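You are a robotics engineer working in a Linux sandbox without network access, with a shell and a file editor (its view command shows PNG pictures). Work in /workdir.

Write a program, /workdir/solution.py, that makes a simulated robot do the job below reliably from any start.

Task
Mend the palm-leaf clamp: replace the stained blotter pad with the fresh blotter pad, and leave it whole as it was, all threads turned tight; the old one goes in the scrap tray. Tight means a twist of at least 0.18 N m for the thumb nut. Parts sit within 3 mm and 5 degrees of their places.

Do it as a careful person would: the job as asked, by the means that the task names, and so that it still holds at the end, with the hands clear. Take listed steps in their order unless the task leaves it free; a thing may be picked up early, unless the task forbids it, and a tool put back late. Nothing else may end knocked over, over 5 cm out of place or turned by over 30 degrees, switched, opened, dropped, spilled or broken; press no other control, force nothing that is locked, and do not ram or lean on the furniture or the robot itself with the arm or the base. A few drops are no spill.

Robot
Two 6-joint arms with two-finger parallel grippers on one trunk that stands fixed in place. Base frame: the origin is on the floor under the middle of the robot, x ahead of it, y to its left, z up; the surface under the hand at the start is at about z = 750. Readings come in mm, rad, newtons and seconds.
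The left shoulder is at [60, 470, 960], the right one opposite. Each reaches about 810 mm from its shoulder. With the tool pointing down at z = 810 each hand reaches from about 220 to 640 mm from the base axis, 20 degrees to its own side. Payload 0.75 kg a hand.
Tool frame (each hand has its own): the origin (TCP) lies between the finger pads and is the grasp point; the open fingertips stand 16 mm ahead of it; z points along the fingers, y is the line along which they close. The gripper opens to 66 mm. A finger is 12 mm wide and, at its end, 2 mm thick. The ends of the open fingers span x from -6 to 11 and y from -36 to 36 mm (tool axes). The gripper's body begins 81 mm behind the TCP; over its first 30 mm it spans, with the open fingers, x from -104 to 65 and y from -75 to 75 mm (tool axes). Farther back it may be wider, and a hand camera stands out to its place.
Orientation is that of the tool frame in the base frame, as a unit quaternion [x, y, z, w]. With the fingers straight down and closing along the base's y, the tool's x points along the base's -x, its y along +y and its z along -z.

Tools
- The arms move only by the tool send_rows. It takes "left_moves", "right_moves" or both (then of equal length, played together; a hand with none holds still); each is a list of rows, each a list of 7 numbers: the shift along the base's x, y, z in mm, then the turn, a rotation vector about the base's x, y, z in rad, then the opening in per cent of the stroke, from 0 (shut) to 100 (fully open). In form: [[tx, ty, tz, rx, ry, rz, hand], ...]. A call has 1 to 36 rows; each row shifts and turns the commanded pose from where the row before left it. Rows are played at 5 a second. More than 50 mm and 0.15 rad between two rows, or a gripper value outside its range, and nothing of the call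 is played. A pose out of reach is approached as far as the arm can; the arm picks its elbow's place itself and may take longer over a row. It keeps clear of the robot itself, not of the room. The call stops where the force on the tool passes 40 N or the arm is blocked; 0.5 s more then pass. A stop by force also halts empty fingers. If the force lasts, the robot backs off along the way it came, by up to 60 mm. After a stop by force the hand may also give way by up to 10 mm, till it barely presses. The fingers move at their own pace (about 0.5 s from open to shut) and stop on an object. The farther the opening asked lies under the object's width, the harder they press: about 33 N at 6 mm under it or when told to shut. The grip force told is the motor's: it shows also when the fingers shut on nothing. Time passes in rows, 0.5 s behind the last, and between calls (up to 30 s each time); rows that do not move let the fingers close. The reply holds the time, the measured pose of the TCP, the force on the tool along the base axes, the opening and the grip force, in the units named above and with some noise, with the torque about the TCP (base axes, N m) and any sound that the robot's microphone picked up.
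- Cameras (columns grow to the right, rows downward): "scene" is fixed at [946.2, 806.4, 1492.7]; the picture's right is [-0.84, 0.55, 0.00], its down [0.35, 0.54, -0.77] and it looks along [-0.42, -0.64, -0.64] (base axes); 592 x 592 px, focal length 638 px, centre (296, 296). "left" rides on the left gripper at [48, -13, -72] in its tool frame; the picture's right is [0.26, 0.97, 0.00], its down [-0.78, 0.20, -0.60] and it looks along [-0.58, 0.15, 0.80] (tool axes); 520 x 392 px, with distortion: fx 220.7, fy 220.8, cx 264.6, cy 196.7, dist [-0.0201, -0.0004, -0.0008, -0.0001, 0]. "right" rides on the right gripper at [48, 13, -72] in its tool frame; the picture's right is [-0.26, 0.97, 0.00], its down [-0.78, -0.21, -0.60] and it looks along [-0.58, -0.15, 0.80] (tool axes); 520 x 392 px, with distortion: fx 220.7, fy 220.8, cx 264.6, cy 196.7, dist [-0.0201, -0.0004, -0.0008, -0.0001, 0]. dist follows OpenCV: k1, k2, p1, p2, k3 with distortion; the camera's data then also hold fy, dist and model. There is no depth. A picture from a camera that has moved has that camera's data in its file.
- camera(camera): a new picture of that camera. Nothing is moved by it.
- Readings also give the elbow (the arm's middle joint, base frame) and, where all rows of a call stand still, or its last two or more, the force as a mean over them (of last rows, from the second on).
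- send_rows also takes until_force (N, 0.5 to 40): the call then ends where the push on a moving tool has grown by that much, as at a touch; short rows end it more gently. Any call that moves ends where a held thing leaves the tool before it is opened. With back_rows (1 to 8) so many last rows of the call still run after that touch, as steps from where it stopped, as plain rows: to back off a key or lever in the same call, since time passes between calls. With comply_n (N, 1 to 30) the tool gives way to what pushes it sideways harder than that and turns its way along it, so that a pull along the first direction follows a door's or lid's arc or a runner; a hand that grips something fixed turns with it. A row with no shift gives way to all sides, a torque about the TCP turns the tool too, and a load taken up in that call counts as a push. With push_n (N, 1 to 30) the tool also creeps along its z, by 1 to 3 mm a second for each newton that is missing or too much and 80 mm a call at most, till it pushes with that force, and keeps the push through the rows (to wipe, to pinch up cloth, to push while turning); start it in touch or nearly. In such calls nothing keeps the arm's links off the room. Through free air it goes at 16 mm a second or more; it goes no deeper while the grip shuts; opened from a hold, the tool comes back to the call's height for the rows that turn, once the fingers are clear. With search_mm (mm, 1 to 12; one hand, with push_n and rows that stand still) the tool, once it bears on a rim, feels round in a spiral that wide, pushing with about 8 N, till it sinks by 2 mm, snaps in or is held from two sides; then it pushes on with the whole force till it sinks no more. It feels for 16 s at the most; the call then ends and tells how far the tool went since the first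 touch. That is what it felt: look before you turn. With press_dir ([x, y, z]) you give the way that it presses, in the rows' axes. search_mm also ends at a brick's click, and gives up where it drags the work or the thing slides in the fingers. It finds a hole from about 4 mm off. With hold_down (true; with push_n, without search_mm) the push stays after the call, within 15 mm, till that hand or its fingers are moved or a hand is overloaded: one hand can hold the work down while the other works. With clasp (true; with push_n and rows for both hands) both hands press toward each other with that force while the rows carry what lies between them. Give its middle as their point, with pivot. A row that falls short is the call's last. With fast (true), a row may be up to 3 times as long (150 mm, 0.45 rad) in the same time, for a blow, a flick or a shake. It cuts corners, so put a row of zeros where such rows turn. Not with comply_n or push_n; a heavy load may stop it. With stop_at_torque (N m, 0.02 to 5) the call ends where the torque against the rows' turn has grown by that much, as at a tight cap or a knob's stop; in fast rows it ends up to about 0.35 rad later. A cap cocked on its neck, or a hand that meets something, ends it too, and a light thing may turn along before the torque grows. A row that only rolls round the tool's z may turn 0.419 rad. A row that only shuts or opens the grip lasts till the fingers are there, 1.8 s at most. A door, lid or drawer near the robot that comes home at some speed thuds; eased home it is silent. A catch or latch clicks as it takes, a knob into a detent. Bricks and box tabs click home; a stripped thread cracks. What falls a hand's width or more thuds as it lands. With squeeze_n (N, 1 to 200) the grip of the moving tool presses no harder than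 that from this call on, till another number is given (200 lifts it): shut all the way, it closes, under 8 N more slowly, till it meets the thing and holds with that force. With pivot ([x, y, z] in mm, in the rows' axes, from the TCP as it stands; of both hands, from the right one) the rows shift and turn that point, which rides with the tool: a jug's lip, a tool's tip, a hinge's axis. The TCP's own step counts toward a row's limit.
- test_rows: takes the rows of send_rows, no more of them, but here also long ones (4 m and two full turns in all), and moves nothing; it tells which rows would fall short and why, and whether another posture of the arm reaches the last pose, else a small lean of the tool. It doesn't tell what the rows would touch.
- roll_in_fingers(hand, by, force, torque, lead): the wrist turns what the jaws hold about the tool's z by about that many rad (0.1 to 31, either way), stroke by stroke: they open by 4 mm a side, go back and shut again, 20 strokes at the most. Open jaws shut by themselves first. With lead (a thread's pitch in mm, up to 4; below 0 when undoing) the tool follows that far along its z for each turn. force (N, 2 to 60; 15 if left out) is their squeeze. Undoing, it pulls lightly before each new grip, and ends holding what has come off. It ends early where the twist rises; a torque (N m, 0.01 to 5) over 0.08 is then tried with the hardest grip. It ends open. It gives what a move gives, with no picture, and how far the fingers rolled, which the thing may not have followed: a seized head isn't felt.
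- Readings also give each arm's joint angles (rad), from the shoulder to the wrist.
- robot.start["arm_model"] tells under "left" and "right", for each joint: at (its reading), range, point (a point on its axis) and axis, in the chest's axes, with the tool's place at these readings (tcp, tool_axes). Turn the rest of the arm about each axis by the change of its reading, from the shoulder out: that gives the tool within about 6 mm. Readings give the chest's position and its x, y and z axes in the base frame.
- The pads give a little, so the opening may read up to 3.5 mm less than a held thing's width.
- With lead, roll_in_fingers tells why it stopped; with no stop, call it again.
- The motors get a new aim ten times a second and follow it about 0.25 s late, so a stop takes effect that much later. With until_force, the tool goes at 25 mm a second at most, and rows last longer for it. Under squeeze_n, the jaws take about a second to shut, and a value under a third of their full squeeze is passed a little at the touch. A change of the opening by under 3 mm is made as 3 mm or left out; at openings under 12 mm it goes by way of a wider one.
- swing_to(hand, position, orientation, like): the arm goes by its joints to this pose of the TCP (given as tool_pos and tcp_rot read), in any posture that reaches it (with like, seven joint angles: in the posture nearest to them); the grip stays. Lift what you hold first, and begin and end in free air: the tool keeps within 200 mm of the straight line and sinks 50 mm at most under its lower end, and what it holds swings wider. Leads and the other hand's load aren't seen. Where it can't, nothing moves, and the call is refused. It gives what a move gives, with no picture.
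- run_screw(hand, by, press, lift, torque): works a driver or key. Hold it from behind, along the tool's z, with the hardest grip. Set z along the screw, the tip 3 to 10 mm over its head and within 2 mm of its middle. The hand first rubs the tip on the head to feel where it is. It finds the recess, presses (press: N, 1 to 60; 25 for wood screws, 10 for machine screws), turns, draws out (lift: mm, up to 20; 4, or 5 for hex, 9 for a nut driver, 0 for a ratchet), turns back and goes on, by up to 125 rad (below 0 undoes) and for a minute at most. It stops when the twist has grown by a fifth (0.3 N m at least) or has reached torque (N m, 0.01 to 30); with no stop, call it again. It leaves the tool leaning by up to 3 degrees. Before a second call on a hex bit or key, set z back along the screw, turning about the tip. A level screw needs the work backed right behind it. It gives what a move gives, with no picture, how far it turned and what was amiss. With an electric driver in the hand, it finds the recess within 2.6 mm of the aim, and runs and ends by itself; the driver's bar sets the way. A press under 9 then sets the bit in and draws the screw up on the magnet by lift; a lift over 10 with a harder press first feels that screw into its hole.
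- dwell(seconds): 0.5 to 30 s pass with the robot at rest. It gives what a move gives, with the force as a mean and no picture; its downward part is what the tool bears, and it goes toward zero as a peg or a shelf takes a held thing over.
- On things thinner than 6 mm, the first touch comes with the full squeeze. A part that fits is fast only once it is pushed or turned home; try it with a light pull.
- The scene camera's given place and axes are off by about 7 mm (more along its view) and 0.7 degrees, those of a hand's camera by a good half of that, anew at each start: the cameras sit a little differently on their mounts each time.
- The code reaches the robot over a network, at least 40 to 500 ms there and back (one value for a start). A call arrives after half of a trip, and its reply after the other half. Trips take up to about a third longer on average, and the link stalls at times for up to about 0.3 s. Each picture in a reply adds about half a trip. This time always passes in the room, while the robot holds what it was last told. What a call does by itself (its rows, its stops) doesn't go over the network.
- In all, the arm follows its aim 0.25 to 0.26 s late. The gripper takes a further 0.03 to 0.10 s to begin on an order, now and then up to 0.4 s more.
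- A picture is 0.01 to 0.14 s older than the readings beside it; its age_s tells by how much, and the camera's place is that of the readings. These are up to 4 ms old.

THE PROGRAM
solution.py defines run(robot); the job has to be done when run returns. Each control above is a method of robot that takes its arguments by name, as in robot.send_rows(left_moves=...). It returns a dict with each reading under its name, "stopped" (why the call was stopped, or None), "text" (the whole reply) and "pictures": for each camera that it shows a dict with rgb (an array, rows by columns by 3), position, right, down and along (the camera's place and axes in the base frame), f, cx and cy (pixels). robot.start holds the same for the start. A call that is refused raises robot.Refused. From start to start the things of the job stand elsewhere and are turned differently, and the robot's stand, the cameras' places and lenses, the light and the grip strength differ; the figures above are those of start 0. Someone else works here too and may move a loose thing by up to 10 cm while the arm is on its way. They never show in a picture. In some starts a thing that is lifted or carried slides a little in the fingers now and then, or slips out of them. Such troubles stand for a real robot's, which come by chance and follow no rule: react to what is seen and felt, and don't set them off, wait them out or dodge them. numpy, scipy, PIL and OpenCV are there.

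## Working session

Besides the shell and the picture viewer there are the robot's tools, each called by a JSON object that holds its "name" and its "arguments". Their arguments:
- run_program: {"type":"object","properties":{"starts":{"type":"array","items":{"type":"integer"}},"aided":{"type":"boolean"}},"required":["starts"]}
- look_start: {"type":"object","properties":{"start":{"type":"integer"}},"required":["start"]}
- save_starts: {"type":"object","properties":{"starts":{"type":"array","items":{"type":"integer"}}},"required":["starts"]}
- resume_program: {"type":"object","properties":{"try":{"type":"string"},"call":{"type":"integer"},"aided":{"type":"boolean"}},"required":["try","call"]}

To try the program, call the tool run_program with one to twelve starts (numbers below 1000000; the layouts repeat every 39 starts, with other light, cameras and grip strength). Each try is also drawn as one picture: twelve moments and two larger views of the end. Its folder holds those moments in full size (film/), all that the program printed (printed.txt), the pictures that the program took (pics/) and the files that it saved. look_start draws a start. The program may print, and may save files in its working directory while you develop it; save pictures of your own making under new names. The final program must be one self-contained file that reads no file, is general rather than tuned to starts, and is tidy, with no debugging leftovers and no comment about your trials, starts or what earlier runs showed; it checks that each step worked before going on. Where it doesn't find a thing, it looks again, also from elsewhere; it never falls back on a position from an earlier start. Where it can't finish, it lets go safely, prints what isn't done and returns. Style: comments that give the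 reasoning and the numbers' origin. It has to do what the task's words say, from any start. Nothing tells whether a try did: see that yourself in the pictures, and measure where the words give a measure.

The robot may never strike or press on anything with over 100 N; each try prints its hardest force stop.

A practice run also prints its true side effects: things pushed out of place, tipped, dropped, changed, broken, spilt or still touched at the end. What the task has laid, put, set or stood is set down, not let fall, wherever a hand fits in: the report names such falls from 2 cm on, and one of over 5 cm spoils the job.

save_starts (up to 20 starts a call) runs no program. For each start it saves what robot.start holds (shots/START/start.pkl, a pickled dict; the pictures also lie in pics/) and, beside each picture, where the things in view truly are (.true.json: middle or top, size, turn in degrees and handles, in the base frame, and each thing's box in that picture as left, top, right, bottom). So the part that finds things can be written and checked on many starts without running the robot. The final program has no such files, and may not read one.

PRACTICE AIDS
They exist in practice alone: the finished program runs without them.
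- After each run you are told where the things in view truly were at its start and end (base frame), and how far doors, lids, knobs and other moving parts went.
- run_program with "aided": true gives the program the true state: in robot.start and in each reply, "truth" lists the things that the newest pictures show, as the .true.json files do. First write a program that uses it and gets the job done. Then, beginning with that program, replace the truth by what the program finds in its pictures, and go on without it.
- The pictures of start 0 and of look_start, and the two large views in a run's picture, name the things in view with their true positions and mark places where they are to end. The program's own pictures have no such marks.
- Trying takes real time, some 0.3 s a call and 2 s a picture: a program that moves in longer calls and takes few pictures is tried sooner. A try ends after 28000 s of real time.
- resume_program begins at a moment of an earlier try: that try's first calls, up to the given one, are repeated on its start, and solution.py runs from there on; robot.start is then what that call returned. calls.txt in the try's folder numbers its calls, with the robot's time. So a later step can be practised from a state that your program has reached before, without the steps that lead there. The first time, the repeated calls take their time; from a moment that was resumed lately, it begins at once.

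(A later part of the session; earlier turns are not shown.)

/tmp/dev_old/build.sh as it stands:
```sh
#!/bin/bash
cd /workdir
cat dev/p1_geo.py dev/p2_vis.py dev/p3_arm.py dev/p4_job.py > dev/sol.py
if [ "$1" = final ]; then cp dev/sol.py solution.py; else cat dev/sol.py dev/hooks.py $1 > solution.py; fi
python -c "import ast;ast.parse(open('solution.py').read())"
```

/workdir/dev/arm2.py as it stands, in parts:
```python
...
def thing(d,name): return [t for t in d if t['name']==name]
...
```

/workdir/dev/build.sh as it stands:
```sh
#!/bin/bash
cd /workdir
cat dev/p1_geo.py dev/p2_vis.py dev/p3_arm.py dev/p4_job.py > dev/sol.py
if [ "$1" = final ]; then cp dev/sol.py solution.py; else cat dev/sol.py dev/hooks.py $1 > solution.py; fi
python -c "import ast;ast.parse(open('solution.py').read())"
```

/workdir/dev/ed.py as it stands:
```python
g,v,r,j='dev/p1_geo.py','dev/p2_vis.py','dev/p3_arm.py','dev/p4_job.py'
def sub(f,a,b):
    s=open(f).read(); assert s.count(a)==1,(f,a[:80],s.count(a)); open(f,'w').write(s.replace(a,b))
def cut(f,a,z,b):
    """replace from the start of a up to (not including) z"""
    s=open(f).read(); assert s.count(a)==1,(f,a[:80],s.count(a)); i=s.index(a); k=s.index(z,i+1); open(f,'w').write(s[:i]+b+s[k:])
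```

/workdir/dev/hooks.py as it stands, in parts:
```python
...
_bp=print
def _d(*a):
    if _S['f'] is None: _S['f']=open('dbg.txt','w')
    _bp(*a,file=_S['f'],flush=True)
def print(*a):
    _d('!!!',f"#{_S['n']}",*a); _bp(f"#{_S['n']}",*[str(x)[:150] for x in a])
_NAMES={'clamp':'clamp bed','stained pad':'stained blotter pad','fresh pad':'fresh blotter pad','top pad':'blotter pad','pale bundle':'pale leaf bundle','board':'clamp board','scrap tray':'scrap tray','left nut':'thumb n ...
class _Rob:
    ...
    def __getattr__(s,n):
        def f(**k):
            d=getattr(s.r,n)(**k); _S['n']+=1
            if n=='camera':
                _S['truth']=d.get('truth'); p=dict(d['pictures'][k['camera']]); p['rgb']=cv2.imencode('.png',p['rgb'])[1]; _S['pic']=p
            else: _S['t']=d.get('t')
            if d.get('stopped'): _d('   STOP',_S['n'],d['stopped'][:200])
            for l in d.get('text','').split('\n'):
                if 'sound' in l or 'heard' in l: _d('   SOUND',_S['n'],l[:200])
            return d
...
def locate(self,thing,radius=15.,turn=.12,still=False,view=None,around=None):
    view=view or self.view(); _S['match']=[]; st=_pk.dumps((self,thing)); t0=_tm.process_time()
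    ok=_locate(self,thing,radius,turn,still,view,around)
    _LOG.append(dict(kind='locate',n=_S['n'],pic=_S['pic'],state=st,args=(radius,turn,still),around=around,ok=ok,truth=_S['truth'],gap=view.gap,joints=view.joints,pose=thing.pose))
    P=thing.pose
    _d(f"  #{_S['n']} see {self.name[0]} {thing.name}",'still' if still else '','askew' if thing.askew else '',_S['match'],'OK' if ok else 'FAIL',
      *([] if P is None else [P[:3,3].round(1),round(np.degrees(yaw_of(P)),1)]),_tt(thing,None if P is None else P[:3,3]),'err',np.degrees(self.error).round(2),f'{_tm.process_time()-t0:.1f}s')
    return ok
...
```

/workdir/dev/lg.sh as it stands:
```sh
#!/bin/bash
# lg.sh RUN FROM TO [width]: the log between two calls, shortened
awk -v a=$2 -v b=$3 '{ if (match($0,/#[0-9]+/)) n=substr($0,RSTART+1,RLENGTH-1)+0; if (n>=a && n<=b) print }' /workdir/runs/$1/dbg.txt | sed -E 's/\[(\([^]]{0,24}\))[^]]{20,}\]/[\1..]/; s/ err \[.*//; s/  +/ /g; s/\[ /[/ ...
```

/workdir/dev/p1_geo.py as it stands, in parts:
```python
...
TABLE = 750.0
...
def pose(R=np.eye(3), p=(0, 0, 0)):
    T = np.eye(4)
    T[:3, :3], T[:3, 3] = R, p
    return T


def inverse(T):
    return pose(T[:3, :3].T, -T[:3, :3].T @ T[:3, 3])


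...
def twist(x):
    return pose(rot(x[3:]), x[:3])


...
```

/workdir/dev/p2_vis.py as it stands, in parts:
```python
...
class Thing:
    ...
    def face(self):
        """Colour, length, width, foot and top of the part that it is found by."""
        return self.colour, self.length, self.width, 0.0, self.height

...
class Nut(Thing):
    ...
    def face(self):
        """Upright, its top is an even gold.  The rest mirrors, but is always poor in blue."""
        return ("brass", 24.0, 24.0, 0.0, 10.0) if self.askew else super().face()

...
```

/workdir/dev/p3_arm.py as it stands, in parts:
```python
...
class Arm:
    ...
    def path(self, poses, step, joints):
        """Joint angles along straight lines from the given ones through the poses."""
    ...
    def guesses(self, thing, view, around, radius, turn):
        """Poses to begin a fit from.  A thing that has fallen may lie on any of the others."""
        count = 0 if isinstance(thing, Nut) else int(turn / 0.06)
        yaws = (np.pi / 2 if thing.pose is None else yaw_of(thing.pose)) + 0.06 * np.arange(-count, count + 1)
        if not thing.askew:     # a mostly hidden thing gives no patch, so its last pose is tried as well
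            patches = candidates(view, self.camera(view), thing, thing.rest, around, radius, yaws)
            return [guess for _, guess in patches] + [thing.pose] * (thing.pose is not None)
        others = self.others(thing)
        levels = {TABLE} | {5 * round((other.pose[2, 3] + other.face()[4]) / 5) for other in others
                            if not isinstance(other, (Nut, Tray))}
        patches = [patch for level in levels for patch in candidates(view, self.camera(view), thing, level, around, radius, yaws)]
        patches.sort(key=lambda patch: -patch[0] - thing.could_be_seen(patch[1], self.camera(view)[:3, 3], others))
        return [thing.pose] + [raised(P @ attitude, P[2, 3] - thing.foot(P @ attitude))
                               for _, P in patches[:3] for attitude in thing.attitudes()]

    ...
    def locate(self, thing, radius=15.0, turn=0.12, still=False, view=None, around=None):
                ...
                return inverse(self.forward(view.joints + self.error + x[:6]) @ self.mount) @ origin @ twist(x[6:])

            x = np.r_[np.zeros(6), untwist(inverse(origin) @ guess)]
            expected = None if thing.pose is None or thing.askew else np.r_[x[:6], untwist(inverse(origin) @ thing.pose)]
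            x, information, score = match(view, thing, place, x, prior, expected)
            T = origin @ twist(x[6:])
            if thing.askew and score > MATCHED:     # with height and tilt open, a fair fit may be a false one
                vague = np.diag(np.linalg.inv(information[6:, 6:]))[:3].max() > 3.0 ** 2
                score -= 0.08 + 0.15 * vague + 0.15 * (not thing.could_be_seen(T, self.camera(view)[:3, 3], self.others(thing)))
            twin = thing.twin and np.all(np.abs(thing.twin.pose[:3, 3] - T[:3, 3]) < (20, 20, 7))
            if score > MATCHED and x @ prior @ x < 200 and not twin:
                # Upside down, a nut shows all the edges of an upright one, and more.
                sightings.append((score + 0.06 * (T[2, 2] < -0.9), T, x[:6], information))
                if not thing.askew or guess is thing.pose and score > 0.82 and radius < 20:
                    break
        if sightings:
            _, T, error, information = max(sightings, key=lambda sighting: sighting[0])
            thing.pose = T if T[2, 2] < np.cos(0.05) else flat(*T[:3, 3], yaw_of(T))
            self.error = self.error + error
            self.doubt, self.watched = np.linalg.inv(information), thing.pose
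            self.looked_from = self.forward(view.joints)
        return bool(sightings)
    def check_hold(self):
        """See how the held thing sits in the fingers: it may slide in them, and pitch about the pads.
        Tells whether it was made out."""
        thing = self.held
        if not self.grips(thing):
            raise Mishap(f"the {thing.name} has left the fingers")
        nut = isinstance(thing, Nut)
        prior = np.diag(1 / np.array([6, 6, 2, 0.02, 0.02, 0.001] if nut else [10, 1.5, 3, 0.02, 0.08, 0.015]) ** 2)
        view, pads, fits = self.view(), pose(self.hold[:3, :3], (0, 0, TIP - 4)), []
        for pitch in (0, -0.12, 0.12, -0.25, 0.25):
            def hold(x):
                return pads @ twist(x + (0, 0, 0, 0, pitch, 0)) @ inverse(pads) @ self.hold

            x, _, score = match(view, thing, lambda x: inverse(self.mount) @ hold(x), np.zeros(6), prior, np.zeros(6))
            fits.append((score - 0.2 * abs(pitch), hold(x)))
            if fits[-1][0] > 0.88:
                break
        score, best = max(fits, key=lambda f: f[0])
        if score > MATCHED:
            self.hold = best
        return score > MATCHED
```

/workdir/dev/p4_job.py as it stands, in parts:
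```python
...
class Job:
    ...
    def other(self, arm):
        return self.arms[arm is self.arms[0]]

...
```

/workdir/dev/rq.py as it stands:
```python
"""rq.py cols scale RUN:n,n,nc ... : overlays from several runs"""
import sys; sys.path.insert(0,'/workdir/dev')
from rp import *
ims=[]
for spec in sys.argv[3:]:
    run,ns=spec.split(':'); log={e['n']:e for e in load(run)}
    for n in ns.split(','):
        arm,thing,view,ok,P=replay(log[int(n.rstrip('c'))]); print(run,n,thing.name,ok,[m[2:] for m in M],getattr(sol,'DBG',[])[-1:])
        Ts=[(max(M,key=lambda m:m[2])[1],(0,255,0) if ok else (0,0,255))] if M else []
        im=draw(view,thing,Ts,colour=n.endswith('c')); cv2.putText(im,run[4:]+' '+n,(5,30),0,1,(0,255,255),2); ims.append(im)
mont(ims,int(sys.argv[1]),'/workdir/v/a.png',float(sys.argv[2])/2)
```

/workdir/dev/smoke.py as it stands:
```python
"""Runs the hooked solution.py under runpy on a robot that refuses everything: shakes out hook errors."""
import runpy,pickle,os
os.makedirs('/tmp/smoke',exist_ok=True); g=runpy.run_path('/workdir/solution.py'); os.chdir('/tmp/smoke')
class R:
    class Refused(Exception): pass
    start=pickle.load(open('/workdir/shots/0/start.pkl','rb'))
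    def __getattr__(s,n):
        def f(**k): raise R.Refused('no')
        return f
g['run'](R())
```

View /workdir/v/a.png

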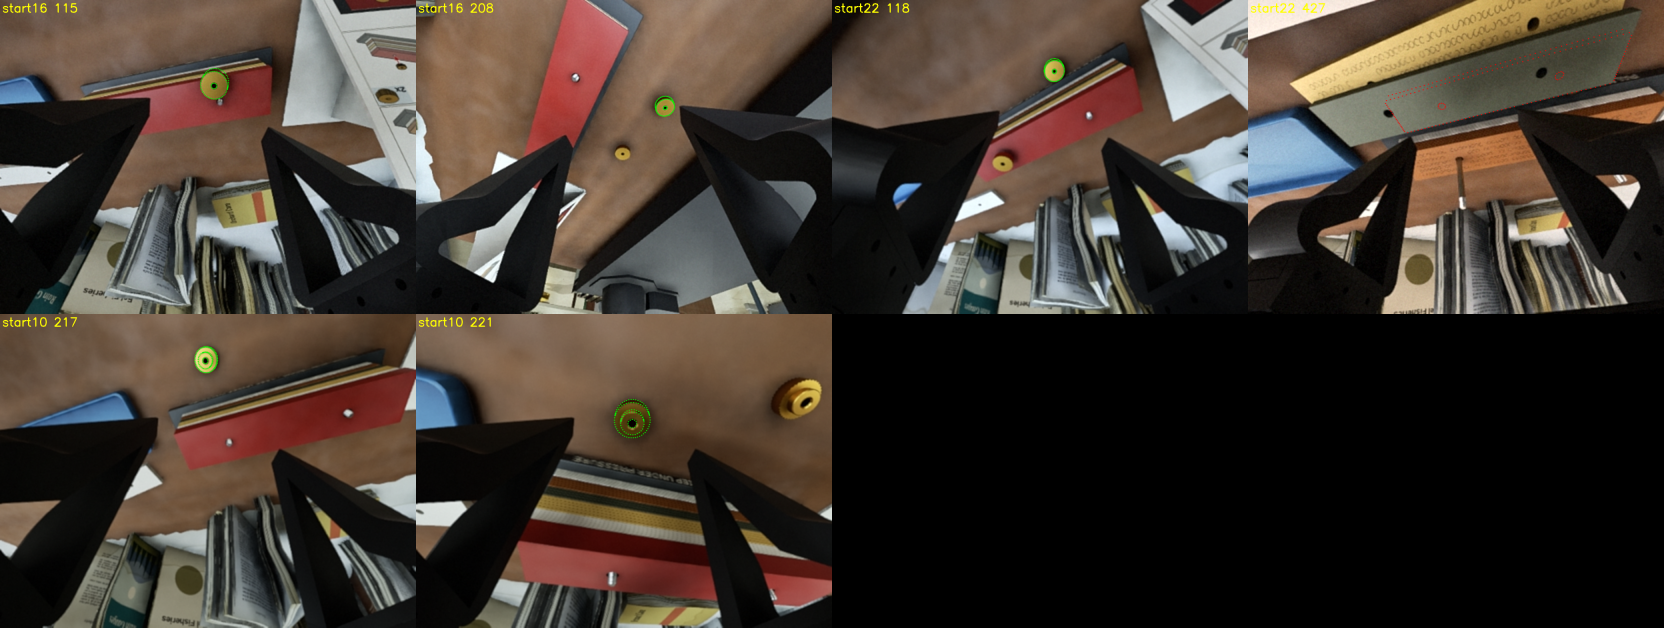

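```bash
cd /workdir && cat > /tmp/e3.py <<'EOF'
import sys,re; sys.path.insert(0,'dev')
from ed import *
sub(r,'''        levels = {TABLE} | {5 * round((other.pose[2, 3] + other.face()[4]) / 5) for other in others
                            if not isinstance(other, (Nut, Tray))}
''','''        levels = {5 * round((other.pose[2, 3] + other.face()[4]) / 5) for other in others if not isinstance(other, (Nut, Tray))}
        levels |= {TABLE, TABLE + 25} if isinstance(thing, Plate) else {TABLE}      # a plate may lean
''')
sub(r,'score -= 0.08 + 0.15 * vague + 0.15 *','score -= 0.11 + 0.12 * vague + 0.12 *')
sub(r,'score > 0.82 and radius < 20','score > 0.8 and radius < 20')
EOF
python /tmp/e3.py; dev/build.sh; python dev/rq.py 3 1.0 029_start51:544,546 029_start50:37 2>&1 | cut -c1-150; dev/lg.sh 029_start51 547 556 130
```

```text
029_start51 544 left nut True [(1.0, 0)] []
029_start51 546 left nut False [(0.58, 0), (0.5, 0), (0.71, 0), (0.58, 0), (0.68, 0)] []
029_start50 37 fresh pad True [(0.81, 0)] []
 #548 move* l [408. 75. 918.] miss [-0.4 0.5 -0.8] [0. -0. 0.] F [1.3, -0.4, -6.1] r 549
#548 t=949.6 set_down ['left']
 #549 move l [290. 59. 798.] miss [-0.9 -0.6 0.8] [0.1 -0. -0.3] F [1.3, -1.9, 2.7] r 471
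 #550 hold left nut [(1.0, 5)] OK gap 25.1 moved [0.3 -1. -4.3] [0.9 0.1 -0. ] at [289.4 58.3 781.6] tilt [0.1 -1. ] true [289.0, 
 #551 down l [290. 61. 788.] miss [-0. 0.1 -1. ] [0.1 -0.1 0. ] F [3.2, -4.0, -1.4] r 466
 #552 down* l [290. 61. 774.] miss [-0.7 0.5 0.5] [-0.1 0. -0. ] F [-3.4, 5.5, 0.0] r 466
 #555 move l [289. 61. 820.] miss [-0. -0.4 2.5] [-0.1 -0. 0. ] F [0.4, 0.3, -5.6] r 468
```

View /workdir/v/a.png

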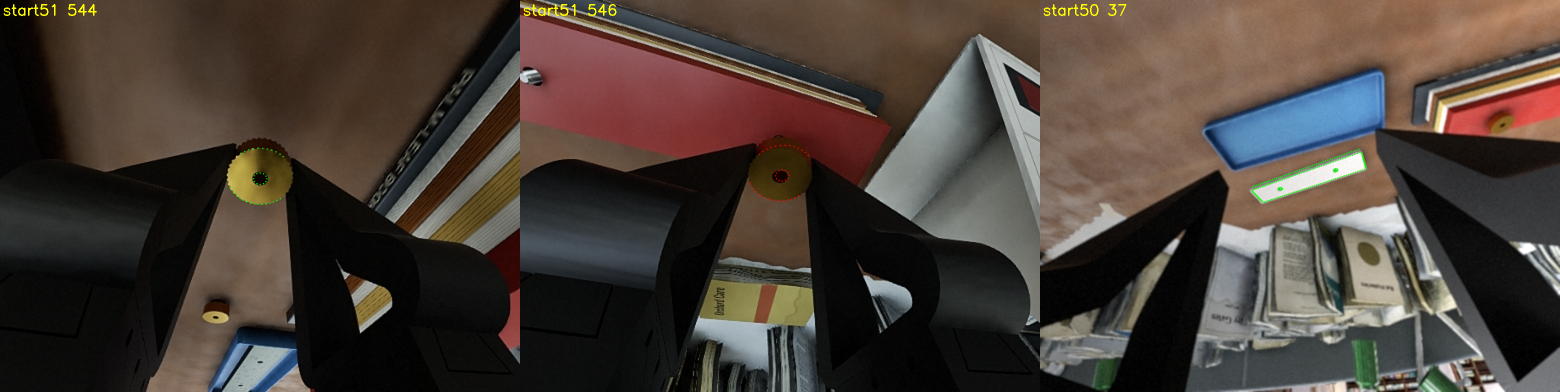

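```bash
cd /workdir && cat > /tmp/e4.py <<'EOF'
import sys,re; sys.path.insert(0,'dev')
from ed import *
sub(r,'''        for pitch in (0, -0.12, 0.12, -0.25, 0.25):
            def hold(x):
                return pads @ twist(x + (0, 0, 0, 0, pitch, 0)) @ inverse(pads) @ self.hold
''','''        for sag, pitch in ((0, 0), (4, 0), (0, -0.12), (0, 0.12), (0, -0.25), (0, 0.25)):
            def hold(x):
                return pads @ twist(x + (0, 0, -sag, 0, pitch, 0)) @ inverse(pads) @ self.hold
''')
sub(r,'fits.append((score - 0.2 * abs(pitch), hold(x)))','fits.append((score - 0.005 * sag - 0.2 * abs(pitch), hold(x)))')
sub('dev/hooks.py',"""_d(f"  #{_S['n']} see {self.name[0]} {thing.name}",'still' if still else '','askew' if thing.askew else '',_S['match'],""","""_d(f"  #{_S['n']} see {self.name[0]} {thing.name}",'still' if still else '','askew' if thing.askew else '',sorted(_S['match'])[::-1][:2],""")
sub('dev/hooks.py',"""_d('   STOP',_S['n'],d['stopped'][:200])""","""_d('   STOP',_S['n'],d['stopped'][:90])""")
sub('dev/hooks.py',"""_bp(f"#{_S['n']}",*[str(x)[:150] for x in a])""","""_bp(f"#{_S['n']}",*[str(x).replace('Trying again: ','').replace('arm was stopped (stopped in row','row')[:85] for x in a])""")
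EOF
python /tmp/e4.py; dev/build.sh; python dev/rq.py 3 1.0 029_start51:546 | cut -c1-150; python dev/smoke.py | tail -1; python dev/mock.py 11 3 40 | tail -1 | cut -c1-100
```

```text
029_start51 546 left nut True [(0.58, 0), (0.9, 0), (0.5, 0), (0.71, 0), (0.58, 0), (0.68, 0)] []
END None
148 243 3 {'right nut': 0.0} {'clamp': array([510., 165., 750.]), 'fresh pad': array([ 614., -194., 
```

{"name": "run_program", "arguments": {"starts": [40,41,48,49,50,69,71,73,76,77,82,89], "aided": true}}

```text
start 40: the program ran to its end; ended at 1416 s after 871 calls; force stops 0; side effects: none; picture: runs/030_start40/film.png
truly, at the start (base frame, mm): blotter pad middle [460.0, 115.0, 770.0], turned -90.0 degrees; dark leaf bundle middle [460.0, 115.0, 781.0], turned -90.0 degrees; fresh blotter pad middle [580.0, -292.0, 755.0], turned 85.0 degrees; pale leaf bundle middle [460.0, 115.0, 804.0], turned -90.0 degrees; blotter pad middle [460.0, 115.0, 816.0], turned -90.0 degrees; clamp board middle [460.0, 115.0, 829.0], turned -90.0 degrees; thumb nut middle [460.0, 180.0, 845.0], turned -90.0 degrees; thumb nut middle [460.0, 50.0, 845.0], turned -90.0 degrees; stained blotter pad middle [460.0, 115.0, 793.0], turned -90.0 degrees; scrap top [430.0, -225.0, 754.0], turned -90.0 degrees; scrap tray middle [430.0, -225.0, 761.0], turned -90.0 degrees; clamp bed middle [460.0, 115.0, 797.0], turned -90.0 degrees; leaflet middle [468.0, 500.0, 883.0], turned -96.0 degrees; fanned book middle [730.0, 38.0, 853.0], turned -71.0 degrees
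truly, at the end (base frame, mm): blotter pad middle [456.0, 117.0, 770.0], turned -91.0 degrees; dark leaf bundle middle [456.0, 117.0, 781.0], turned -91.0 degrees; fresh blotter pad middle [456.0, 116.0, 793.0], turned 88.0 degrees; pale leaf bundle middle [457.0, 117.0, 804.0], turned -91.0 degrees; blotter pad middle [456.0, 116.0, 816.0], turned -91.0 degrees; clamp board middle [456.0, 116.0, 829.0], turned -91.0 degrees; thumb nut middle [458.0, 182.0, 845.0], turned 113.0 degrees; thumb nut middle [455.0, 52.0, 845.0], turned 135.0 degrees; stained blotter pad middle [430.0, -231.0, 759.0], turned -90.0 degrees; scrap top [430.0, -225.0, 754.0], turned -90.0 degrees; leaflet middle [468.0, 500.0, 883.0], turned -96.0 degrees; scrap tray middle [430.0, -225.0, 761.0], turned -90.0 degrees; clamp bed middle [457.0, 117.0, 797.0], turned -91.0 degrees
END 1416.3

start 41: the program ran to its end; ended at 1650 s after 924 calls; force stops 0; side effects: none; picture: runs/030_start41/film.png
truly, at the start (base frame, mm): blotter pad middle [510.0, 115.0, 770.0], turned -90.0 degrees; dark leaf bundle middle [510.0, 115.0, 781.0], turned -90.0 degrees; fresh blotter pad middle [583.0, -257.0, 755.0], turned -87.0 degrees; pale leaf bundle middle [510.0, 115.0, 804.0], turned -90.0 degrees; blotter pad middle [510.0, 115.0, 816.0], turned -90.0 degrees; clamp board middle [510.0, 115.0, 829.0], turned -90.0 degrees; thumb nut middle [510.0, 180.0, 845.0], turned -90.0 degrees; thumb nut middle [510.0, 50.0, 845.0], turned -90.0 degrees; stained blotter pad middle [510.0, 115.0, 793.0], turned -90.0 degrees; scrap top [480.0, -225.0, 754.0], turned -90.0 degrees; scrap tray middle [480.0, -225.0, 761.0], turned -90.0 degrees; clamp bed middle [510.0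, 115.0, 797.0], turned -90.0 degrees; leaflet middle [521.0, 508.0, 883.0], turned -95.0 degrees; fanned book middle [780.0, 38.0, 853.0], turned -71.0 degrees
truly, at the end (base frame, mm): blotter pad middle [508.0, 115.0, 770.0], turned -90.0 degrees; dark leaf bundle middle [508.0, 115.0, 781.0], turned -90.0 degrees; fresh blotter pad middle [509.0, 115.0, 793.0], turned -89.0 degrees; pale leaf bundle middle [509.0, 114.0, 804.0], turned -90.0 degrees; blotter pad middle [508.0, 114.0, 816.0], turned -90.0 degrees; clamp board middle [508.0, 114.0, 829.0], turned -90.0 degrees; thumb nut middle [508.0, 180.0, 845.0], turned 149.0 degrees; thumb nut middle [509.0, 50.0, 845.0], turned 109.0 degrees; stained blotter pad middle [482.0, -228.0, 759.0], turned -90.0 degrees; scrap top [480.0, -225.0, 754.0], turned -90.0 degrees; scrap tray middle [480.0, -225.0, 761.0], turned -90.0 degrees; leaflet middle [521.0, 508.0, 883.0], turned -95.0 degrees; clamp bed middle [509.0, 115.0, 797.0], turned -90.0 degrees
#434 the left row 6 (left hand): the held thing left the tool; the commanded pose is now t
END 1650.2

start 48: the program ran to its end; ended at 1475 s after 900 calls; force stops 0; side effects: none; picture: runs/030_start48/film.png
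truly, at the start (base frame, mm): blotter pad middle [510.0, 115.0, 770.0], turned -90.0 degrees; dark leaf bundle middle [510.0, 115.0, 781.0], turned -90.0 degrees; fresh blotter pad middle [604.0, -166.0, 755.0], turned -93.0 degrees; pale leaf bundle middle [510.0, 115.0, 804.0], turned -90.0 degrees; blotter pad middle [510.0, 115.0, 816.0], turned -90.0 degrees; clamp board middle [510.0, 115.0, 829.0], turned -90.0 degrees; thumb nut middle [510.0, 180.0, 845.0], turned -90.0 degrees; thumb nut middle [510.0, 50.0, 845.0], turned -90.0 degrees; stained blotter pad middle [510.0, 115.0, 793.0], turned -90.0 degrees; scrap top [480.0, -225.0, 754.0], turned -90.0 degrees; clamp bed middle [510.0, 115.0, 797.0], turned -90.0 degrees; scrap tray middle [480.0, -225.0, 761.0], turned -90.0 degrees
truly, at the end (base frame, mm): blotter pad middle [509.0, 115.0, 770.0], turned -90.0 degrees; dark leaf bundle middle [509.0, 115.0, 781.0], turned -90.0 degrees; fresh blotter pad middle [509.0, 114.0, 793.0], turned -90.0 degrees; pale leaf bundle middle [509.0, 114.0, 804.0], turned -91.0 degrees; blotter pad middle [510.0, 114.0, 816.0], turned -90.0 degrees; clamp board middle [508.0, 114.0, 829.0], turned -90.0 degrees; thumb nut middle [509.0, 180.0, 845.0], turned 134.0 degrees; thumb nut middle [509.0, 50.0, 845.0], turned 102.0 degrees; stained blotter pad middle [482.0, -223.0, 759.0], turned -90.0 degrees; scrap top [480.0, -225.0, 754.0], turned -90.0 degrees; scrap tray middle [480.0, -225.0, 761.0], turned -90.0 degrees; leaflet middle [541.0, 491.0, 883.0], turned -90.0 degrees; clamp bed middle [509.0, 115.0, 797.0], turned -90.0 degrees
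END 1474.7

start 49: the program ran to its end; ended at 1117 s after 725 calls; force stops 0; side effects: none; picture: runs/030_start49/film.png
truly, at the start (base frame, mm): blotter pad middle [410.0, 115.0, 770.0], turned -90.0 degrees; dark leaf bundle middle [410.0, 115.0, 781.0], turned -90.0 degrees; fresh blotter pad middle [508.0, -231.0, 755.0], turned -78.0 degrees; pale leaf bundle middle [410.0, 115.0, 804.0], turned -90.0 degrees; blotter pad middle [410.0, 115.0, 816.0], turned -90.0 degrees; clamp board middle [410.0, 115.0, 829.0], turned -90.0 degrees; thumb nut middle [410.0, 180.0, 845.0], turned -90.0 degrees; thumb nut middle [410.0, 50.0, 845.0], turned -90.0 degrees; stained blotter pad middle [410.0, 115.0, 793.0], turned -90.0 degrees; scrap top [380.0, -225.0, 754.0], turned -90.0 degrees; scrap tray middle [380.0, -225.0, 761.0], turned -90.0 degrees; clamp bed middle [410.0, 115.0, 797.0], turned -90.0 degrees; fanned book middle [680.0, 38.0, 853.0], turned -71.0 degrees; leaflet middle [408.0, 509.0, 883.0], turned -99.0 degrees; fanned book middle [710.0, -302.0, 865.0], turned -53.0 degrees
truly, at the end (base frame, mm): blotter pad middle [409.0, 114.0, 770.0], turned -90.0 degrees; dark leaf bundle middle [409.0, 114.0, 781.0], turned -90.0 degrees; fresh blotter pad middle [409.0, 114.0, 793.0], turned -90.0 degrees; pale leaf bundle middle [408.0, 115.0, 804.0], turned -90.0 degrees; blotter pad middle [408.0, 114.0, 816.0], turned -90.0 degrees; clamp board middle [408.0, 115.0, 829.0], turned -90.0 degrees; thumb nut middle [408.0, 179.0, 845.0], turned 119.0 degrees; thumb nut middle [409.0, 49.0, 845.0], turned 115.0 degrees; stained blotter pad middle [380.0, -227.0, 759.0], turned -90.0 degrees; scrap top [380.0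, -225.0, 754.0], turned -90.0 degrees; leaflet middle [408.0, 509.0, 883.0], turned -99.0 degrees; scrap tray middle [380.0, -225.0, 761.0], turned -90.0 degrees; clamp bed middle [409.0, 114.0, 797.0], turned -90.0 degrees
END 1117.4

start 50: the program ran to its end; ended at 1650 s after 883 calls; force stops 0; side effects: none; picture: runs/030_start50/film.png
truly, at the start (base frame, mm): blotter pad middle [510.0, 165.0, 770.0], turned -90.0 degrees; dark leaf bundle middle [510.0, 165.0, 781.0], turned -90.0 degrees; fresh blotter pad middle [614.0, -194.0, 755.0], turned -84.0 degrees; pale leaf bundle middle [510.0, 165.0, 804.0], turned -90.0 degrees; blotter pad middle [510.0, 165.0, 816.0], turned -90.0 degrees; clamp board middle [510.0, 165.0, 829.0], turned -90.0 degrees; thumb nut middle [510.0, 230.0, 845.0], turned -90.0 degrees; thumb nut middle [510.0, 100.0, 845.0], turned -90.0 degrees; stained blotter pad middle [510.0, 165.0, 793.0], turned -90.0 degrees; scrap top [480.0, -175.0, 754.0], turned -90.0 degrees; scrap tray middle [480.0, -175.0, 761.0], turned -90.0 degrees; clamp bed middle [510.0, 165.0, 797.0], turned -90.0 degrees
truly, at the end (base frame, mm): blotter pad middle [507.0, 167.0, 770.0], turned -90.0 degrees; dark leaf bundle middle [507.0, 167.0, 781.0], turned -90.0 degrees; fresh blotter pad middle [507.0, 167.0, 793.0], turned -90.0 degrees; pale leaf bundle middle [507.0, 168.0, 804.0], turned -90.0 degrees; blotter pad middle [507.0, 167.0, 816.0], turned -90.0 degrees; clamp board middle [507.0, 168.0, 829.0], turned -90.0 degrees; thumb nut middle [507.0, 232.0, 845.0], turned 141.0 degrees; thumb nut middle [508.0, 102.0, 845.0], turned 118.0 degrees; stained blotter pad middle [480.0, -181.0, 759.0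], turned -90.0 degrees; scrap top [480.0, -175.0, 754.0], turned -90.0 degrees; scrap tray middle [480.0, -175.0, 761.0], turned -90.0 degrees; leaflet middle [523.0, 546.0, 883.0], turned -92.0 degrees; clamp bed middle [508.0, 167.0, 797.0], turned -90.0 degrees
END 1649.4

start 69: the program ran to its end; ended at 1144 s after 646 calls; force stops 0; side effects: none; picture: runs/030_start69/film.png
truly, at the start (base frame, mm): blotter pad middle [410.0, 165.0, 770.0], turned -90.0 degrees; dark leaf bundle middle [410.0, 165.0, 781.0], turned -90.0 degrees; fresh blotter pad middle [514.0, -31.0, 755.0], turned -82.0 degrees; pale leaf bundle middle [410.0, 165.0, 804.0], turned -90.0 degrees; blotter pad middle [410.0, 165.0, 816.0], turned -90.0 degrees; clamp board middle [410.0, 165.0, 829.0], turned -90.0 degrees; thumb nut middle [410.0, 230.0, 845.0], turned -90.0 degrees; thumb nut middle [410.0, 100.0, 845.0], turned -90.0 degrees; stained blotter pad middle [410.0, 165.0, 793.0], turned -90.0 degrees; scrap top [380.0, -175.0, 754.0], turned -90.0 degrees; clamp bed middle [410.0, 165.0, 797.0], turned -90.0 degrees; scrap tray middle [380.0, -175.0, 761.0], turned -90.0 degrees; fanned book middle [680.0, 88.0, 853.0], turned -71.0 degrees; leaflet middle [426.0, 552.0, 883.0], turned -83.0 degrees
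truly, at the end (base frame, mm): blotter pad middle [410.0, 165.0, 770.0], turned -90.0 degrees; dark leaf bundle middle [410.0, 165.0, 781.0], turned -90.0 degrees; fresh blotter pad middle [410.0, 165.0, 793.0], turned -90.0 degrees; pale leaf bundle middle [408.0, 167.0, 804.0], turned -90.0 degrees; blotter pad middle [409.0, 166.0, 816.0], turned -90.0 degrees; clamp board middle [409.0, 166.0, 829.0], turned -90.0 degrees; thumb nut middle [410.0, 230.0, 845.0], turned 53.0 degrees; thumb nut middle [409.0, 100.0, 845.0], turned 35.0 degrees; stained blotter pad middle [381.0, -176.0, 759.0], turned -90.0 degrees; scrap top [380.0, -175.0, 754.0], turned -90.0 degrees; scrap tray middle [380.0, -175.0, 761.0], turned -90.0 degrees; leaflet middle [426.0, 552.0, 883.0], turned -83.0 degrees; clamp bed middle [410.0, 165.0, 797.0], turned -90.0 degrees
#256 the left row 9 (left hand): the held thing left the tool; the commanded pose is now t
#286 the right row 8 (right hand): the held thing left the tool; the commanded pose is now
END 1143.4

start 71: the program ran to its end; ended at 504 s after 316 calls; force stops 0; side effects: none; picture: runs/030_start71/film.png
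truly, at the start (base frame, mm): blotter pad middle [410.0, 165.0, 770.0], turned -90.0 degrees; dark leaf bundle middle [410.0, 165.0, 781.0], turned -90.0 degrees; fresh blotter pad middle [528.0, -183.0, 755.0], turned -88.0 degrees; pale leaf bundle middle [410.0, 165.0, 804.0], turned -90.0 degrees; blotter pad middle [410.0, 165.0, 816.0], turned -90.0 degrees; clamp board middle [410.0, 165.0, 829.0], turned -90.0 degrees; thumb nut middle [410.0, 230.0, 845.0], turned -90.0 degrees; thumb nut middle [410.0, 100.0, 845.0], turned -90.0 degrees; stained blotter pad middle [410.0, 165.0, 793.0], turned -90.0 degrees; scrap top [380.0, -175.0, 754.0], turned -90.0 degrees; clamp bed middle [410.0, 165.0, 797.0], turned -90.0 degrees; scrap tray middle [380.0, -175.0, 761.0], turned -90.0 degrees; fanned book middle [680.0, 88.0, 853.0], turned -71.0 degrees; fanned book middle [710.0, -252.0, 865.0], turned -53.0 degrees
truly, at the end (base frame, mm): blotter pad middle [410.0, 164.0, 770.0], turned -90.0 degrees; dark leaf bundle middle [410.0, 164.0, 781.0], turned -90.0 degrees; fresh blotter pad middle [528.0, -183.0, 755.0], turned -88.0 degrees; pale leaf bundle middle [410.0, 164.0, 804.0], turned -90.0 degrees; blotter pad middle [410.0, 164.0, 816.0], turned -90.0 degrees; clamp board middle [410.0, 164.0, 829.0], turned -90.0 degrees; thumb nut middle [311.0, 21.0, 758.0], turned 155.0 degrees; thumb nut middle [310.0, 97.0, 758.0], turned 24.0 degrees; stained blotter pad middle [410.0, 164.0, 793.0], turned -90.0 degrees; scrap top [380.0, -175.0, 754.0], turned -90.0 degrees; scrap tray middle [380.0, -175.0, 761.0], turned -90.0 degrees; leaflet middle [418.0, 553.0, 883.0], turned -81.0 degrees; clamp bed middle [410.0, 164.0, 797.0], turned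 -90.0 degrees
#191 the left row 18 (left hand): the held thing left the tool; the commanded pose is now 
#206 the right nut isn't where it was.
#277 the right nut has moved to where the hand has no room.
#293 the right nut doesn't get down.
#299 the right nut doesn't get down.
#305 the right nut doesn't get down.
#305 Giving up: 6 tries weren't enough.  Not done: take the right nut off; take the board 
#311 On the way out: the right nut doesn't get down.
END 504.5

start 73: the program ran to its end; ended at 1291 s after 784 calls; force stops 0; side effects: none; picture: runs/030_start73/film.png
truly, at the start (base frame, mm): blotter pad middle [410.0, 15.0, 770.0], turned -90.0 degrees; dark leaf bundle middle [410.0, 15.0, 781.0], turned -90.0 degrees; fresh blotter pad middle [498.0, -285.0, 755.0], turned -82.0 degrees; pale leaf bundle middle [410.0, 15.0, 804.0], turned -90.0 degrees; blotter pad middle [410.0, 15.0, 816.0], turned -90.0 degrees; clamp board middle [410.0, 15.0, 829.0], turned -90.0 degrees; thumb nut middle [410.0, 80.0, 845.0], turned -90.0 degrees; thumb nut middle [410.0, -50.0, 845.0], turned -90.0 degrees; stained blotter pad middle [410.0, 15.0, 793.0], turned -90.0 degrees; scrap top [380.0, -325.0, 754.0], turned -90.0 degrees; clamp bed middle [410.0, 15.0, 797.0], turned -90.0 degrees; scrap tray middle [380.0, -325.0, 761.0], turned -90.0 degrees; fanned book middle [710.0, -402.0, 865.0], turned -53.0 degrees; fanned book middle [680.0, -62.0, 853.0], turned -71.0 degrees; leaflet middle [442.0, 394.0, 883.0], turned -91.0 degrees; fanned book middle [768.0, -464.0, 863.0], turned 145.0 degrees
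truly, at the end (base frame, mm): blotter pad middle [411.0, 15.0, 770.0], turned -89.0 degrees; dark leaf bundle middle [411.0, 15.0, 781.0], turned -89.0 degrees; fresh blotter pad middle [409.0, 14.0, 793.0], turned -90.0 degrees; pale leaf bundle middle [409.0, 14.0, 804.0], turned -90.0 degrees; blotter pad middle [410.0, 15.0, 816.0], turned -90.0 degrees; clamp board middle [411.0, 14.0, 829.0], turned -90.0 degrees; thumb nut middle [409.0, 80.0, 845.0], turned 122.0 degrees; thumb nut middle [410.0, -50.0, 845.0], turned 168.0 degrees; stained blotter pad middle [381.0, -329.0, 759.0], turned -91.0 degrees; scrap top [380.0, -325.0, 754.0], turned -90.0 degrees; leaflet middle [442.0, 394.0, 883.0], turned -91.0 degrees; scrap tray middle [380.0, -325.0, 761.0], turned -90.0 degrees; clamp bed middle [410.0, 15.0, 797.0], turned -90.0 degrees
END 1290.8

start 76: the program ran to its end; ended at 1601 s after 917 calls; force stops 0; side effects: none; picture: runs/030_start76/film.png
truly, at the start (base frame, mm): blotter pad middle [510.0, 115.0, 770.0], turned -90.0 degrees; dark leaf bundle middle [510.0, 115.0, 781.0], turned -90.0 degrees; fresh blotter pad middle [638.0, -149.0, 755.0], turned -89.0 degrees; pale leaf bundle middle [510.0, 115.0, 804.0], turned -90.0 degrees; blotter pad middle [510.0, 115.0, 816.0], turned -90.0 degrees; clamp board middle [510.0, 115.0, 829.0], turned -90.0 degrees; thumb nut middle [510.0, 180.0, 845.0], turned -90.0 degrees; thumb nut middle [510.0, 50.0, 845.0], turned -90.0 degrees; stained blotter pad middle [510.0, 115.0, 793.0], turned -90.0 degrees; scrap top [480.0, -225.0, 754.0], turned -90.0 degrees; scrap tray middle [480.0, -225.0, 761.0], turned -90.0 degrees; clamp bed middle [510.0, 115.0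, 797.0], turned -90.0 degrees
truly, at the end (base frame, mm): blotter pad middle [506.0, 118.0, 770.0], turned -91.0 degrees; dark leaf bundle middle [506.0, 118.0, 781.0], turned -91.0 degrees; fresh blotter pad middle [506.0, 119.0, 793.0], turned -91.0 degrees; pale leaf bundle middle [508.0, 117.0, 804.0], turned -91.0 degrees; blotter pad middle [506.0, 119.0, 816.0], turned -92.0 degrees; clamp board middle [507.0, 118.0, 829.0], turned -91.0 degrees; thumb nut middle [508.0, 183.0, 845.0], turned 178.0 degrees; thumb nut middle [506.0, 53.0, 845.0], turned 116.0 degrees; stained blotter pad middle [479.0, -227.0, 759.0], turned -90.0 degrees; scrap top [480.0, -225.0, 754.0], turned -90.0 degrees; scrap tray middle [480.0, -225.0, 761.0], turned -90.0 degrees; leaflet middle [531.0, 513.0, 883.0], turned -94.0 degrees; clamp bed middle [507.0, 118.0, 797.0], turned -91.0 degrees
#108 the left row 12 (left hand): the held thing left the tool; the commanded pose is now 
#640 the right nut isn't where it was.
END 1600.5

start 77: the program ran to its end; ended at 1526 s after 932 calls; force stops 0; side effects: none; picture: runs/030_start77/film.png
truly, at the start (base frame, mm): blotter pad middle [460.0, 65.0, 770.0], turned -90.0 degrees; dark leaf bundle middle [460.0, 65.0, 781.0], turned -90.0 degrees; fresh blotter pad middle [566.0, -186.0, 755.0], turned 78.0 degrees; pale leaf bundle middle [460.0, 65.0, 804.0], turned -90.0 degrees; blotter pad middle [460.0, 65.0, 816.0], turned -90.0 degrees; clamp board middle [460.0, 65.0, 829.0], turned -90.0 degrees; thumb nut middle [460.0, 130.0, 845.0], turned -90.0 degrees; thumb nut middle [460.0, 0.0, 845.0], turned -90.0 degrees; stained blotter pad middle [460.0, 65.0, 793.0], turned -90.0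 degrees; scrap top [430.0, -275.0, 754.0], turned -90.0 degrees; leaflet middle [474.0, 445.0, 883.0], turned -97.0 degrees; scrap tray middle [430.0, -275.0, 761.0], turned -90.0 degrees; clamp bed middle [460.0, 65.0, 797.0], turned -90.0 degrees
truly, at the end (base frame, mm): blotter pad middle [457.0, 66.0, 770.0], turned -91.0 degrees; dark leaf bundle middle [457.0, 66.0, 781.0], turned -91.0 degrees; fresh blotter pad middle [458.0, 64.0, 793.0], turned 89.0 degrees; pale leaf bundle middle [457.0, 64.0, 804.0], turned -90.0 degrees; blotter pad middle [458.0, 63.0, 816.0], turned -90.0 degrees; clamp board middle [458.0, 64.0, 829.0], turned -90.0 degrees; thumb nut middle [457.0, 129.0, 845.0], turned 129.0 degrees; thumb nut middle [457.0, -1.0, 845.0], turned 160.0 degrees; stained blotter pad middle [429.0, -277.0, 759.0], turned -90.0 degrees; scrap top [430.0, -275.0, 754.0], turned -90.0 degrees; leaflet middle [474.0, 445.0, 883.0], turned -97.0 degrees; scrap tray middle [430.0, -275.0, 761.0], turned -90.0 degrees; clamp bed middle [457.0, 64.0, 797.0], turned -90.0 degrees
#356 the left row 7 (left hand): the held thing left the tool; the commanded pose is now t
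END 1526.4

start 82: the program ran to its end; ended at 1250 s after 822 calls; force stops 0; side effects: none; picture: runs/030_start82/film.png
truly, at the start (base frame, mm): blotter pad middle [410.0, 115.0, 770.0], turned -90.0 degrees; dark leaf bundle middle [410.0, 115.0, 781.0], turned -90.0 degrees; fresh blotter pad middle [512.0, -165.0, 755.0], turned -85.0 degrees; pale leaf bundle middle [410.0, 115.0, 804.0], turned -90.0 degrees; blotter pad middle [410.0, 115.0, 816.0], turned -90.0 degrees; clamp board middle [410.0, 115.0, 829.0], turned -90.0 degrees; thumb nut middle [410.0, 180.0, 845.0], turned -90.0 degrees; thumb nut middle [410.0, 50.0, 845.0], turned -90.0 degrees; stained blotter pad middle [410.0, 115.0, 793.0], turned -90.0 degrees; scrap top [380.0, -225.0, 754.0], turned -90.0 degrees; clamp bed middle [410.0, 115.0, 797.0], turned -90.0 degrees; scrap tray middle [380.0, -225.0, 761.0], turned -90.0 degrees; leaflet middle [411.0, 511.0, 883.0], turned -86.0 degrees; fanned book middle [680.0, 38.0, 853.0], turned -71.0 degrees
truly, at the end (base frame, mm): blotter pad middle [410.0, 114.0, 770.0], turned -90.0 degrees; dark leaf bundle middle [410.0, 114.0, 781.0], turned -90.0 degrees; fresh blotter pad middle [409.0, 115.0, 793.0], turned -90.0 degrees; pale leaf bundle middle [407.0, 116.0, 804.0], turned -90.0 degrees; blotter pad middle [409.0, 115.0, 816.0], turned -90.0 degrees; clamp board middle [408.0, 115.0, 829.0], turned -90.0 degrees; thumb nut middle [409.0, 179.0, 845.0], turned -91.0 degrees; thumb nut middle [408.0, 49.0, 845.0], turned -158.0 degrees; stained blotter pad middle [382.0, -223.0, 759.0], turned -91.0 degrees; scrap top [380.0, -225.0, 754.0], turned -90.0 degrees; scrap tray middle [380.0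, -225.0, 761.0], turned -90.0 degrees; leaflet middle [411.0, 511.0, 883.0], turned -86.0 degrees; clamp bed middle [409.0, 114.0, 797.0], turned -90.0 degrees
#106 the left row 5 (left hand): the held thing left the tool; the commanded pose is now t
#120 the left row 8 (left hand): the held thing left the tool; the commanded pose is now t
#133 the left row 8 (left hand): the held thing left the tool; the commanded pose is now t
#452 the left row 8 (left hand): the held thing left the tool; the commanded pose is now t
#601 the right nut has moved to where the hand has no room.
END 1249.8

start 89: the program ran to its end; ended at 2563 s after 1284 calls; force stops 0; side effects: none; picture: runs/030_start89/film.png
truly, at the start (base frame, mm): blotter pad middle [510.0, 165.0, 770.0], turned -90.0 degrees; dark leaf bundle middle [510.0, 165.0, 781.0], turned -90.0 degrees; fresh blotter pad middle [614.0, -194.0, 755.0], turned -84.0 degrees; pale leaf bundle middle [510.0, 165.0, 804.0], turned -90.0 degrees; blotter pad middle [510.0, 165.0, 816.0], turned -90.0 degrees; clamp board middle [510.0, 165.0, 829.0], turned -90.0 degrees; thumb nut middle [510.0, 230.0, 845.0], turned -90.0 degrees; thumb nut middle [510.0, 100.0, 845.0], turned -90.0 degrees; stained blotter pad middle [510.0, 165.0, 793.0], turned -90.0 degrees; scrap top [480.0, -175.0, 754.0], turned -90.0 degrees; scrap tray middle [480.0, -175.0, 761.0], turned -90.0 degrees; clamp bed middle [510.0, 165.0, 797.0], turned -90.0 degrees
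truly, at the end (base frame, mm): blotter pad middle [507.0, 166.0, 770.0], turned -90.0 degrees; dark leaf bundle middle [507.0, 166.0, 781.0], turned -90.0 degrees; fresh blotter pad middle [509.0, 165.0, 793.0], turned -90.0 degrees; pale leaf bundle middle [508.0, 167.0, 804.0], turned -91.0 degrees; blotter pad middle [508.0, 165.0, 816.0], turned -90.0 degrees; clamp board middle [509.0, 165.0, 829.0], turned -91.0 degrees; thumb nut middle [508.0, 101.0, 845.0], turned -57.0 degrees; thumb nut middle [509.0, 231.0, 845.0], turned 42.0 degrees; stained blotter pad middle [480.0, -176.0, 759.0], turned -90.0 degrees; scrap top [480.0, -175.0, 754.0], turned -90.0 degrees; scrap tray middle [480.0, -175.0, 761.0], turned -90.0 degrees; leaflet middle [523.0, 546.0, 883.0], turned -92.0 degrees; clamp bed middle [508.0, 166.0, 797.0], turned -90.0 degrees
#118 the left row 6 (left hand): the held thing left the tool; the commanded pose is now t
#608 the left row 7 (left hand): the held thing left the tool; the commanded pose is now t
#618 the left nut has moved to where the hand has no room.
#623 the left nut has moved to where the hand has no room.
#786 the right nut isn't made out in the fingers.
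#815 the right nut isn't made out in the fingers.
#846 the left row 5 (left hand): the held thing left the tool; the commanded pose is now t
#872 the right nut isn't where it was.
#888 the left row 4 (left hand): the held thing left the tool; the commanded pose is now t
END 2563.3
```

```bash
cd /workdir; dev/lg.sh 030_start71 189 300 125 | grep -av -E 'down l|take_nut|set_down' | sed -E 's/ miss \[[^]]*\] \[[^]]*\]//; s/right nut/nut/' | awk 'NR<=30 || /!!!|stand_up|hold|grip/' | head -64
```

```text
 #189 move* l [413. 99. 886.] F [1.0, -0.7, -6.5] r 528
 #190 hold nut [(1.0, 0)] OK gap 25.3 moved [0. -0.1 -0.2] [0.1 0.1 0. ] at [414.2 98.8 868.5] tilt [0.2 0.2] true [410
 STOP 191 stopped in row 18 (left hand): the held thing left the tool; the commanded pose is now the
 SOUND 191 heard: thud
 #191 move l [315. 97. 801.] F [0.4, -0.4, -0.4] r 453
!!! #191 Trying again: the left arm was stopped (stopped in row 18 (left hand): the held thing left the tool; the commanded p
 #194 move l [315. 94. 892.] F [-0.3, -0.5, -5.6] r 471
#194 t=274.0 find_again ['nut']
 #195 see l nut askew [(0.9, 25), (0.89, 15)] FAIL [314.1 92.1 808.2] -1.2 
 #196 move l [317. 90. 960.] F [1.1, -0.4, -5.0] r 496
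 #198 move l [254. 162. 950.] F [5.0, -8.9, 0.9] r 410
 #199 see l nut askew [(0.95, 0), (0.95, 0)] OK [281.9 172. 755.2] -1.0 
 TRUTH
#199 t=280.5 stand_up ['nut']
 #200 move l [283. 171. 828.] F [0.8, -0.5, 2.5] r 379
 #201 see l nut askew [(0.92, 3), (0.88, 9)] OK [284.7 169. 769.1] -1.0 
 #203 see l nut askew [(0.89, 18), (0.79, 5)] OK [290.4 162.1 750.5] 7.3 
 #205 see l nut askew [(0.83, 8), (0.77, 14)] FAIL [290.4 162.1 750.5] 7.3 
 #206 see l nut askew [(0.8, 5), (0.77, 7)] FAIL [290.4 162.1 750.5] 7.3 
!!! #206 Trying again: the nut isn't where it was.
 #209 move l [286. 168. 836.] F [0.8, 0.2, -6.3] r 384
#209 t=303.3 find_again ['nut']
 #210 see l nut askew [(0.93, 1), (0.9, 20)] OK [285.2 168.5 771.2] 7.3 
 TRUTH
#210 t=303.3 stand_up ['nut']
 #211 move l [286. 163. 826.] F [-1.4, 3.7, 2.2] r 471
 #212 see l nut askew [(1.0, 0)] OK [284.8 167.8 768.6] 7.3 
 #214 see l nut askew [(0.97, 0)] OK [285.5 167.6 769.2] 7.3 
 #216 see l nut askew [(1.0, 0)] OK [285.4 167.7 769.1] 7.3 
 #217 grip nut gap 25.0 force 33.3 moved [0.2 -0.5 -0.3]
 #219 hold nut [(0.96, 0)] OK gap 25.0 moved [-0.1 1.8 0.7] [0.1 -0.2 0. ] at [286. 164.4 831.7] tilt [1.6 1. ] true [2
 #221 hold nut [(0.96, 0)] OK gap 25.0 moved [-0. 0.1 -0.2] [0.3 -0.1 0. ] at [278.4 164.3 794.6] tilt [1.7 -55.6] true
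 #243 grip nut gap 25.0 force 32.5 moved [0.7 0.4 -0.2]
 #245 hold nut [(1.0, 0)] OK gap 25.0 moved [0.2 0.2 -0.3] [-0.1 0. 0. ] at [274.2 188.6 788.6] tilt [0.2 -0.2] true [2
 #247 hold nut [(1.0, 0)] OK gap 25.0 moved [-0. 0. 0.] [0. 0.1 0. ] at [316. 95.8 783.6] tilt [0.2 0. ] true [310.0, 9
 #263 grip nut gap 25.0 force 33.0 moved [-0.4 -0.1 -0.1]
 #265 hold nut [(0.81, 0), (0.82, 0)..] OK gap 25.0 moved [0.1 -0. 1.5] [-0. -0.1 0. ] at [314.7 95.8 865.7] tilt [0.3 
 #267 hold nut [(1.0, 0)] OK gap 25.0 moved [0.5 0.1 -1.6] [-0. 0.2 0. ] at [314.8 95.1 782.4] tilt [-0.3 -0.2] true [3
!!! #277 Trying again: the nut has moved to where the hand has no room.
#280 t=432.2 stand_up ['nut']
 #287 grip nut gap 25.0 force 32.8 moved [0.3 0.3 -0. ]
 #289 hold nut [(0.88, 0), (0.86, 0)..] OK gap 25.0 moved [0. 1.2 -0.8] [0. -0. 0.] at [315.5 96. 862.7] tilt [0.4 -0.4
 #291 hold nut [(1.0, 0)] OK gap 25.0 moved [0.1 -0.2 0.4] [-0.1 -0. -0. ] at [314.8 96.8 785.7] tilt [-0. -0.1] true [
!!! #293 Trying again: the nut doesn't get down.
 #297 hold nut [(1.0, 0)] OK gap 25.0 moved [-0. -0. 0.2] [0.1 0.1 -0. ] at [314.7 95. 786.4] tilt [-0. 0.2] true [309.
!!! #299 Trying again: the nut doesn't get down.
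```

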